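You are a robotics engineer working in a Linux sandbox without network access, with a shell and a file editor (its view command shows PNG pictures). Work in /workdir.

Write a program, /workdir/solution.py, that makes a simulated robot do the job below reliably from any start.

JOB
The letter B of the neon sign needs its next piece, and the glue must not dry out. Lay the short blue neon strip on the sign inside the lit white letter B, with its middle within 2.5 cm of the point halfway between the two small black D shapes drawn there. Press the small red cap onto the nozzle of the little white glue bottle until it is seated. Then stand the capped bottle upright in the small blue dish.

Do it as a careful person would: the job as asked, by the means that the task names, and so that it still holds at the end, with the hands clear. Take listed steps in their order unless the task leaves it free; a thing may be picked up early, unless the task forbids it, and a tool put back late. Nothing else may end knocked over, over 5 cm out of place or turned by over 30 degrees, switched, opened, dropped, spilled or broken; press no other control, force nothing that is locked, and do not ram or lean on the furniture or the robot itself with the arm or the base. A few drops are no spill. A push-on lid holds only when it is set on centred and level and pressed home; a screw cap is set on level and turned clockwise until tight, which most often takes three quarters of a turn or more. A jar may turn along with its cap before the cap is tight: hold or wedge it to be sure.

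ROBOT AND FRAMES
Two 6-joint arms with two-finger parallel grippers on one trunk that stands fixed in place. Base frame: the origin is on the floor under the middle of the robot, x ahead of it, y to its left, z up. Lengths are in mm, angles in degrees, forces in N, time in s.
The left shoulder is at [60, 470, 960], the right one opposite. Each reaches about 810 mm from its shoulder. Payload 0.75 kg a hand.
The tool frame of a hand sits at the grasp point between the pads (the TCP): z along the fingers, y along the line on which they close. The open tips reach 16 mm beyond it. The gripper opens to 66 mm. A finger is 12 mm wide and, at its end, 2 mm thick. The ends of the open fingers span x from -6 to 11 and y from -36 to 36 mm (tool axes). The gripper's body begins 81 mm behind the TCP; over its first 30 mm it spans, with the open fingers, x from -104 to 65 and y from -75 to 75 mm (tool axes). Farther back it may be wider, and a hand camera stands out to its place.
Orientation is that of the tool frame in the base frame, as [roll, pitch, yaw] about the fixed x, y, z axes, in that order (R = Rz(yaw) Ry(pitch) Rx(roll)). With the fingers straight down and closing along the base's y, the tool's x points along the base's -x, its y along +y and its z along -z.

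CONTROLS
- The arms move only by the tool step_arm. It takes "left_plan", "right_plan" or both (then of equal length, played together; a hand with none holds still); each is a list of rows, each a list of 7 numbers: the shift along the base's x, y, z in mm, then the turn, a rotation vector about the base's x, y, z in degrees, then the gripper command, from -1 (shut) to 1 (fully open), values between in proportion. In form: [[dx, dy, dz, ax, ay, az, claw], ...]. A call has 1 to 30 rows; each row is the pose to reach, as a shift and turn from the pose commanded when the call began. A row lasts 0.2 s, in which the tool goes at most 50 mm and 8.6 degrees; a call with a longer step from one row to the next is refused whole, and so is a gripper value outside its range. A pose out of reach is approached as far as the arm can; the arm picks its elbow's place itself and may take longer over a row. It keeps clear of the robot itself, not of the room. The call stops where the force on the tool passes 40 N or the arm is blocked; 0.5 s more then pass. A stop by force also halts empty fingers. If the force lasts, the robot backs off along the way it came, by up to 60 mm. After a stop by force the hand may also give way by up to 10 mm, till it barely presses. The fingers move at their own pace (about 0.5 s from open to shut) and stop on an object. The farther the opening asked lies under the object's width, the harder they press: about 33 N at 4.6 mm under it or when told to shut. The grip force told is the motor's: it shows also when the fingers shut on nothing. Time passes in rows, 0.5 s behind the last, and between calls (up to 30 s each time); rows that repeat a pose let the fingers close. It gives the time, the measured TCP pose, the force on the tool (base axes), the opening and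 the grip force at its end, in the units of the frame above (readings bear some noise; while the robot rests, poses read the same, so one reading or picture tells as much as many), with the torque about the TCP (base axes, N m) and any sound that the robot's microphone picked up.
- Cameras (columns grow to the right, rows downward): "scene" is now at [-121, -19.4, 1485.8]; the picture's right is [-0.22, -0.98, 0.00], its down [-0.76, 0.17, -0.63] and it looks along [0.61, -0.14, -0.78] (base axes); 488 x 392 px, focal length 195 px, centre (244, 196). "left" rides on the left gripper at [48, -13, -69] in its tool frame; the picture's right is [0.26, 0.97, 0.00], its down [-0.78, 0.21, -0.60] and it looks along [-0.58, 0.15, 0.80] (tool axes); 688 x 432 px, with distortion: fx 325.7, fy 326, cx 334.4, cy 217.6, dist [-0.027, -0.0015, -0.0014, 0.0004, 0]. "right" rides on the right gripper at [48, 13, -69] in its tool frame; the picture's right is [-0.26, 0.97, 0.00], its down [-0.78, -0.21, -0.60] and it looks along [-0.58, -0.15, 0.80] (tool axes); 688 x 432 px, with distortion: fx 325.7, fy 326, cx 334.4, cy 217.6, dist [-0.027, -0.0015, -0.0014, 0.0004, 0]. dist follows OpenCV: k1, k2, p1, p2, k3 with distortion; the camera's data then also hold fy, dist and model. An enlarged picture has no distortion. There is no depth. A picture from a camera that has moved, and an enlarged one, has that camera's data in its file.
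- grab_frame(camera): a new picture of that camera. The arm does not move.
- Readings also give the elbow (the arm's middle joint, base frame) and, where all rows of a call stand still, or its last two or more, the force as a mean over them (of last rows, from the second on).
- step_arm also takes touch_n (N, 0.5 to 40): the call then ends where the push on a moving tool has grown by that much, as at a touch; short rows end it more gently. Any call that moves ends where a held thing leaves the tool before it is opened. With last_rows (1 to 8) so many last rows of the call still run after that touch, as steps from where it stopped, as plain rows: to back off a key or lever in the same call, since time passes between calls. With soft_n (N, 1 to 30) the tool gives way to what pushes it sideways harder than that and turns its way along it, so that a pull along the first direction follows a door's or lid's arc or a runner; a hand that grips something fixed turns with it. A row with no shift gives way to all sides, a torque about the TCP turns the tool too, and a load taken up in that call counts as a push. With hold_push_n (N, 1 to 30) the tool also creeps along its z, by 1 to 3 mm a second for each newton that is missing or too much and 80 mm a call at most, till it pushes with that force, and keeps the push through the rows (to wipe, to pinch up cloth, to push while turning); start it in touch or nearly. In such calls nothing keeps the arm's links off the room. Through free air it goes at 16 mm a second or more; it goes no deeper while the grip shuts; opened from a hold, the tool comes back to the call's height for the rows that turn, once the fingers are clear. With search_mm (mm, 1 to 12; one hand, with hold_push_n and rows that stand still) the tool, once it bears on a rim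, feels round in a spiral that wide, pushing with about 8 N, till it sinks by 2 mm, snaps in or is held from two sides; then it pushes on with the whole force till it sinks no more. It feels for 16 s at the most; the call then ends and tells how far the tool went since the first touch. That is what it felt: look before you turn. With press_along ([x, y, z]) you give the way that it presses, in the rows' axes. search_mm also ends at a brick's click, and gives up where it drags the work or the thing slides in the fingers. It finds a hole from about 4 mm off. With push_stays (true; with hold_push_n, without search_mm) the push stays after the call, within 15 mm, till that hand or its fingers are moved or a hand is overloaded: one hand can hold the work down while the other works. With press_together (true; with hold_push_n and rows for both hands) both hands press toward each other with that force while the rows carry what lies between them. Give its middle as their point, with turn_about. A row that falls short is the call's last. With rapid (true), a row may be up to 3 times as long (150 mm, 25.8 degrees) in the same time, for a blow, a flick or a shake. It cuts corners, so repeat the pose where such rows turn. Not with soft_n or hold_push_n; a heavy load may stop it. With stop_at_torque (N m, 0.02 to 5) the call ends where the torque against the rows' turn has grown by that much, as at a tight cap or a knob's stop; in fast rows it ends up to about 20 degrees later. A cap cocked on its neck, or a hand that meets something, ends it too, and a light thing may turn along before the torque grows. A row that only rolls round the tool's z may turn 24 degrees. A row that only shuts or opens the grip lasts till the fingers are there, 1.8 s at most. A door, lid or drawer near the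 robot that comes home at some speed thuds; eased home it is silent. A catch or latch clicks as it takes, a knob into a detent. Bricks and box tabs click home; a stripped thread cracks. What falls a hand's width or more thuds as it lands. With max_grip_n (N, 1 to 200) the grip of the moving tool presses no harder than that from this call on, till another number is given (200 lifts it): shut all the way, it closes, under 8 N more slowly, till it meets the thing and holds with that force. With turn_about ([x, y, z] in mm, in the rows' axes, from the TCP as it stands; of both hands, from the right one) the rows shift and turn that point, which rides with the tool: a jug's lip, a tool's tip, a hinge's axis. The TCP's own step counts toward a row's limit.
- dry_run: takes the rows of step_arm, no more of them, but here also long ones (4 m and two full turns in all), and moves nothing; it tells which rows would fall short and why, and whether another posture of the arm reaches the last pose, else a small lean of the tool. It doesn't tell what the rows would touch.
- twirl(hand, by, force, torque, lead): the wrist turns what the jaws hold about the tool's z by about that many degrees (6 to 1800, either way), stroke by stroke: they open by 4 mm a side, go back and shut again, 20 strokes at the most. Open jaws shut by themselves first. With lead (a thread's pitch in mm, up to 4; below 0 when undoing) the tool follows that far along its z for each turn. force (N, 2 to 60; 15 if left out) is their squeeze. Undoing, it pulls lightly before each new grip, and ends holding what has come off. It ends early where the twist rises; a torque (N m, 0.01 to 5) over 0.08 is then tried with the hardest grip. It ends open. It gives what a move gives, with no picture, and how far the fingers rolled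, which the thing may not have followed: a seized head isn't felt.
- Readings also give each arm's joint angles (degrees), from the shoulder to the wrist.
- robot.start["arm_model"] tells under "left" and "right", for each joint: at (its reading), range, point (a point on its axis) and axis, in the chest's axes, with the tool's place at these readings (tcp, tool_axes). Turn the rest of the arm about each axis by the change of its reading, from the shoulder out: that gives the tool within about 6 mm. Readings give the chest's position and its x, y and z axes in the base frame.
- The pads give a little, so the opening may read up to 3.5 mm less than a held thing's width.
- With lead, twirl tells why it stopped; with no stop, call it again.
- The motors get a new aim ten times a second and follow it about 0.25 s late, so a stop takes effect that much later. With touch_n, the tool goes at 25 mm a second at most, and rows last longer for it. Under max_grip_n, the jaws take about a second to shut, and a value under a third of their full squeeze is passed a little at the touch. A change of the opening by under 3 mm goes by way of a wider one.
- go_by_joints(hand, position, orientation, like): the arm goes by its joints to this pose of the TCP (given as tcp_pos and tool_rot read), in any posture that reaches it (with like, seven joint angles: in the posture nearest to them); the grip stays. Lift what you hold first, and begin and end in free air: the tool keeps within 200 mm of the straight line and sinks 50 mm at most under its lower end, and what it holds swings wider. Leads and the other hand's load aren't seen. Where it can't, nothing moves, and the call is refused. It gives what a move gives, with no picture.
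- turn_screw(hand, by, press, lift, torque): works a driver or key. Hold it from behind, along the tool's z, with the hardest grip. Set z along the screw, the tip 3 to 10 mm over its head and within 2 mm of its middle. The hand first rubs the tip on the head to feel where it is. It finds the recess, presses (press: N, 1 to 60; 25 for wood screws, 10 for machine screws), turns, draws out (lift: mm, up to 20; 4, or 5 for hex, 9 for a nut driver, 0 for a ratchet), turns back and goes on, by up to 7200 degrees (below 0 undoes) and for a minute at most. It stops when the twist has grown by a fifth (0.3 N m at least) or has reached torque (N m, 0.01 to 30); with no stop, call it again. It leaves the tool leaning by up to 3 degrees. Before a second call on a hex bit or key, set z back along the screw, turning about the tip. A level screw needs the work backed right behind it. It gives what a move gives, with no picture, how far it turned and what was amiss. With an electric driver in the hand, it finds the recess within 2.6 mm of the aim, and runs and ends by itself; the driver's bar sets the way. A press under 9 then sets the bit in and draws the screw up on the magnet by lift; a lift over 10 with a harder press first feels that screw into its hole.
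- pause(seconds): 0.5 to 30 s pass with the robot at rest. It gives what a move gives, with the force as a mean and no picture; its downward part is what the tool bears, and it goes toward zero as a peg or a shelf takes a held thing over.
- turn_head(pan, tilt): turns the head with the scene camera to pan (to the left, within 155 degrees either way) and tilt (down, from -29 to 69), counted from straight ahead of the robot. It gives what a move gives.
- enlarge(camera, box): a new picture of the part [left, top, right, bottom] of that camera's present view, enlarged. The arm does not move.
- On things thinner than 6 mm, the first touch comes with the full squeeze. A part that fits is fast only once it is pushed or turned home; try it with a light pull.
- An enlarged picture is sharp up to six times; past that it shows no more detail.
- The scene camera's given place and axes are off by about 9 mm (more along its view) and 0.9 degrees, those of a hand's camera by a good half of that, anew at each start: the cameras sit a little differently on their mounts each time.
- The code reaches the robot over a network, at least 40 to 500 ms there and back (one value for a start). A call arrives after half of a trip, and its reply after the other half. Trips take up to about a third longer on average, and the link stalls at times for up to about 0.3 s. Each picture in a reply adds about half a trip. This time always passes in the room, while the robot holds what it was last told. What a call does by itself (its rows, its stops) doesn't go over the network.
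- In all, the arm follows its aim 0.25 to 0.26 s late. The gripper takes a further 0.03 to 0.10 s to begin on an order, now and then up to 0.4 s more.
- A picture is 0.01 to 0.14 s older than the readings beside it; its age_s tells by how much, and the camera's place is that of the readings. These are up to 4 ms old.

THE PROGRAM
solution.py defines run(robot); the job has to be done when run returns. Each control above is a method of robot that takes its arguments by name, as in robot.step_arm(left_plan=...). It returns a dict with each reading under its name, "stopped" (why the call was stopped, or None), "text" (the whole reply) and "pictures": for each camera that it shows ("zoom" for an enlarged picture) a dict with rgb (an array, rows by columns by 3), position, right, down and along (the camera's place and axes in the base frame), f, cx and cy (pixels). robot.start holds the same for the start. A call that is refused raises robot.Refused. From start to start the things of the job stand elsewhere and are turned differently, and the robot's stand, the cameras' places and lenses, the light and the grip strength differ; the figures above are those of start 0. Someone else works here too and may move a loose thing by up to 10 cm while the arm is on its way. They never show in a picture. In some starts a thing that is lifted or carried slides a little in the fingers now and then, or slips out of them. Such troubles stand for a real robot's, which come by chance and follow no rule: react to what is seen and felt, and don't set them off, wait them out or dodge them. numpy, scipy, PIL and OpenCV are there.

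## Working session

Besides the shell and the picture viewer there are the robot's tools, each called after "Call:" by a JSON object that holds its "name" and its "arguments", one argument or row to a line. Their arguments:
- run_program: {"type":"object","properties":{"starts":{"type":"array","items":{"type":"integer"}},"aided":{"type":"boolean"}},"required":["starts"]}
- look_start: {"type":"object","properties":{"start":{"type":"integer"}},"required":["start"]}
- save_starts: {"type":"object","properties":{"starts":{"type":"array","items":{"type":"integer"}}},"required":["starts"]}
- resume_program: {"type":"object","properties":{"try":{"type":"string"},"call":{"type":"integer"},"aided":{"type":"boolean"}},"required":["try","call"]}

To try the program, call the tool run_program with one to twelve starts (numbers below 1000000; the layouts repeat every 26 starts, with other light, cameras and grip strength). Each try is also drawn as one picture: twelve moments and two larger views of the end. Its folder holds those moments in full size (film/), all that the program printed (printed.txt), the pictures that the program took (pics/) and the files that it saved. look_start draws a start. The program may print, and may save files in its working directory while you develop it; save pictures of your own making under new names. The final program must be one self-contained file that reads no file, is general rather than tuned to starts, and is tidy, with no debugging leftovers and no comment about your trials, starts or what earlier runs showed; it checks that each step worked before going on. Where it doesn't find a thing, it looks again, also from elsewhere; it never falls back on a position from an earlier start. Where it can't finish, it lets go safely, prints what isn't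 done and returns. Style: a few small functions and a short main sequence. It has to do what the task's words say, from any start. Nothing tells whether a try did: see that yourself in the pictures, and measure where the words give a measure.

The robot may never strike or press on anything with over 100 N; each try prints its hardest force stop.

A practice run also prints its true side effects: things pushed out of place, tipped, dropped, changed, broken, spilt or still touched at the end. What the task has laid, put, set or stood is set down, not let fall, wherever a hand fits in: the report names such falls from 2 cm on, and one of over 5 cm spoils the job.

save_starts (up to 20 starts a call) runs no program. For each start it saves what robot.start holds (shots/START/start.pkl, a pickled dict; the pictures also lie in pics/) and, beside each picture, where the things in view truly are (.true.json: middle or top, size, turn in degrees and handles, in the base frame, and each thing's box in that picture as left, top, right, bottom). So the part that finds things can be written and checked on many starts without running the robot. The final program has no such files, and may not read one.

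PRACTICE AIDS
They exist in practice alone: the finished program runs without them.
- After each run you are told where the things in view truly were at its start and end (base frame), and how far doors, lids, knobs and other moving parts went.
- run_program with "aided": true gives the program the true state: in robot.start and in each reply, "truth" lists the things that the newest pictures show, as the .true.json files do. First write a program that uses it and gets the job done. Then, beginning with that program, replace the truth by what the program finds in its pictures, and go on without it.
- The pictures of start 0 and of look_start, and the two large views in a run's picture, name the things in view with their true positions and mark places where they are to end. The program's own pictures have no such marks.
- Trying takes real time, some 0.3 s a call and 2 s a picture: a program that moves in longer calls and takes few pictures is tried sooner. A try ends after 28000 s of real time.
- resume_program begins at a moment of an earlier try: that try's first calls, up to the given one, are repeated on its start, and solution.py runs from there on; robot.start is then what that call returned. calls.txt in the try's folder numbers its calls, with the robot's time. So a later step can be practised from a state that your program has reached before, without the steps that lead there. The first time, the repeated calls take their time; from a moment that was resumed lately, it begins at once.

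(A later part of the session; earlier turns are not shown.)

View /workdir/v/final033b.png

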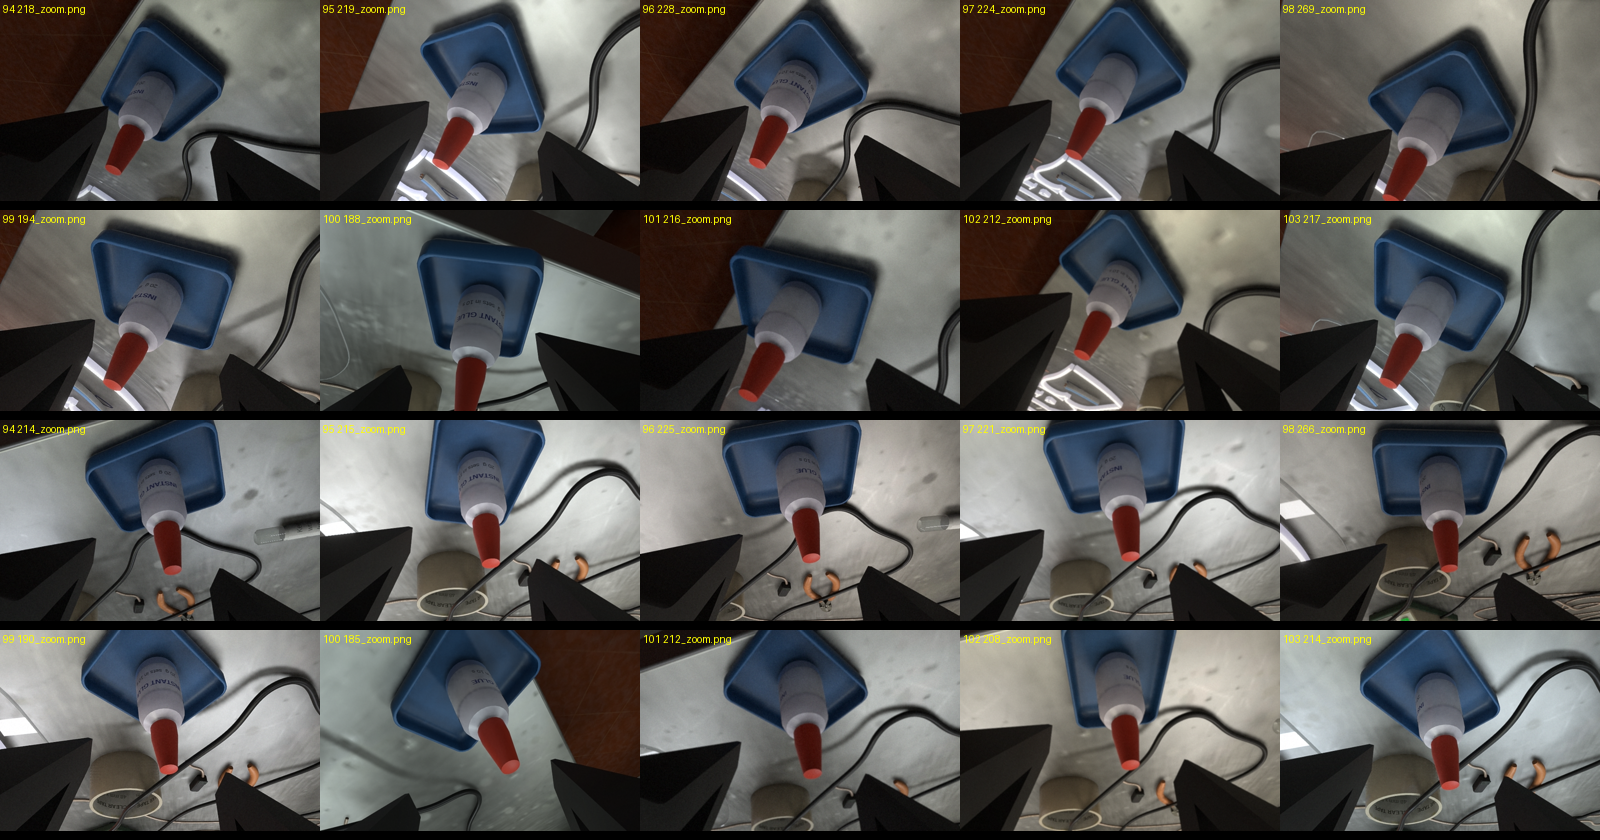

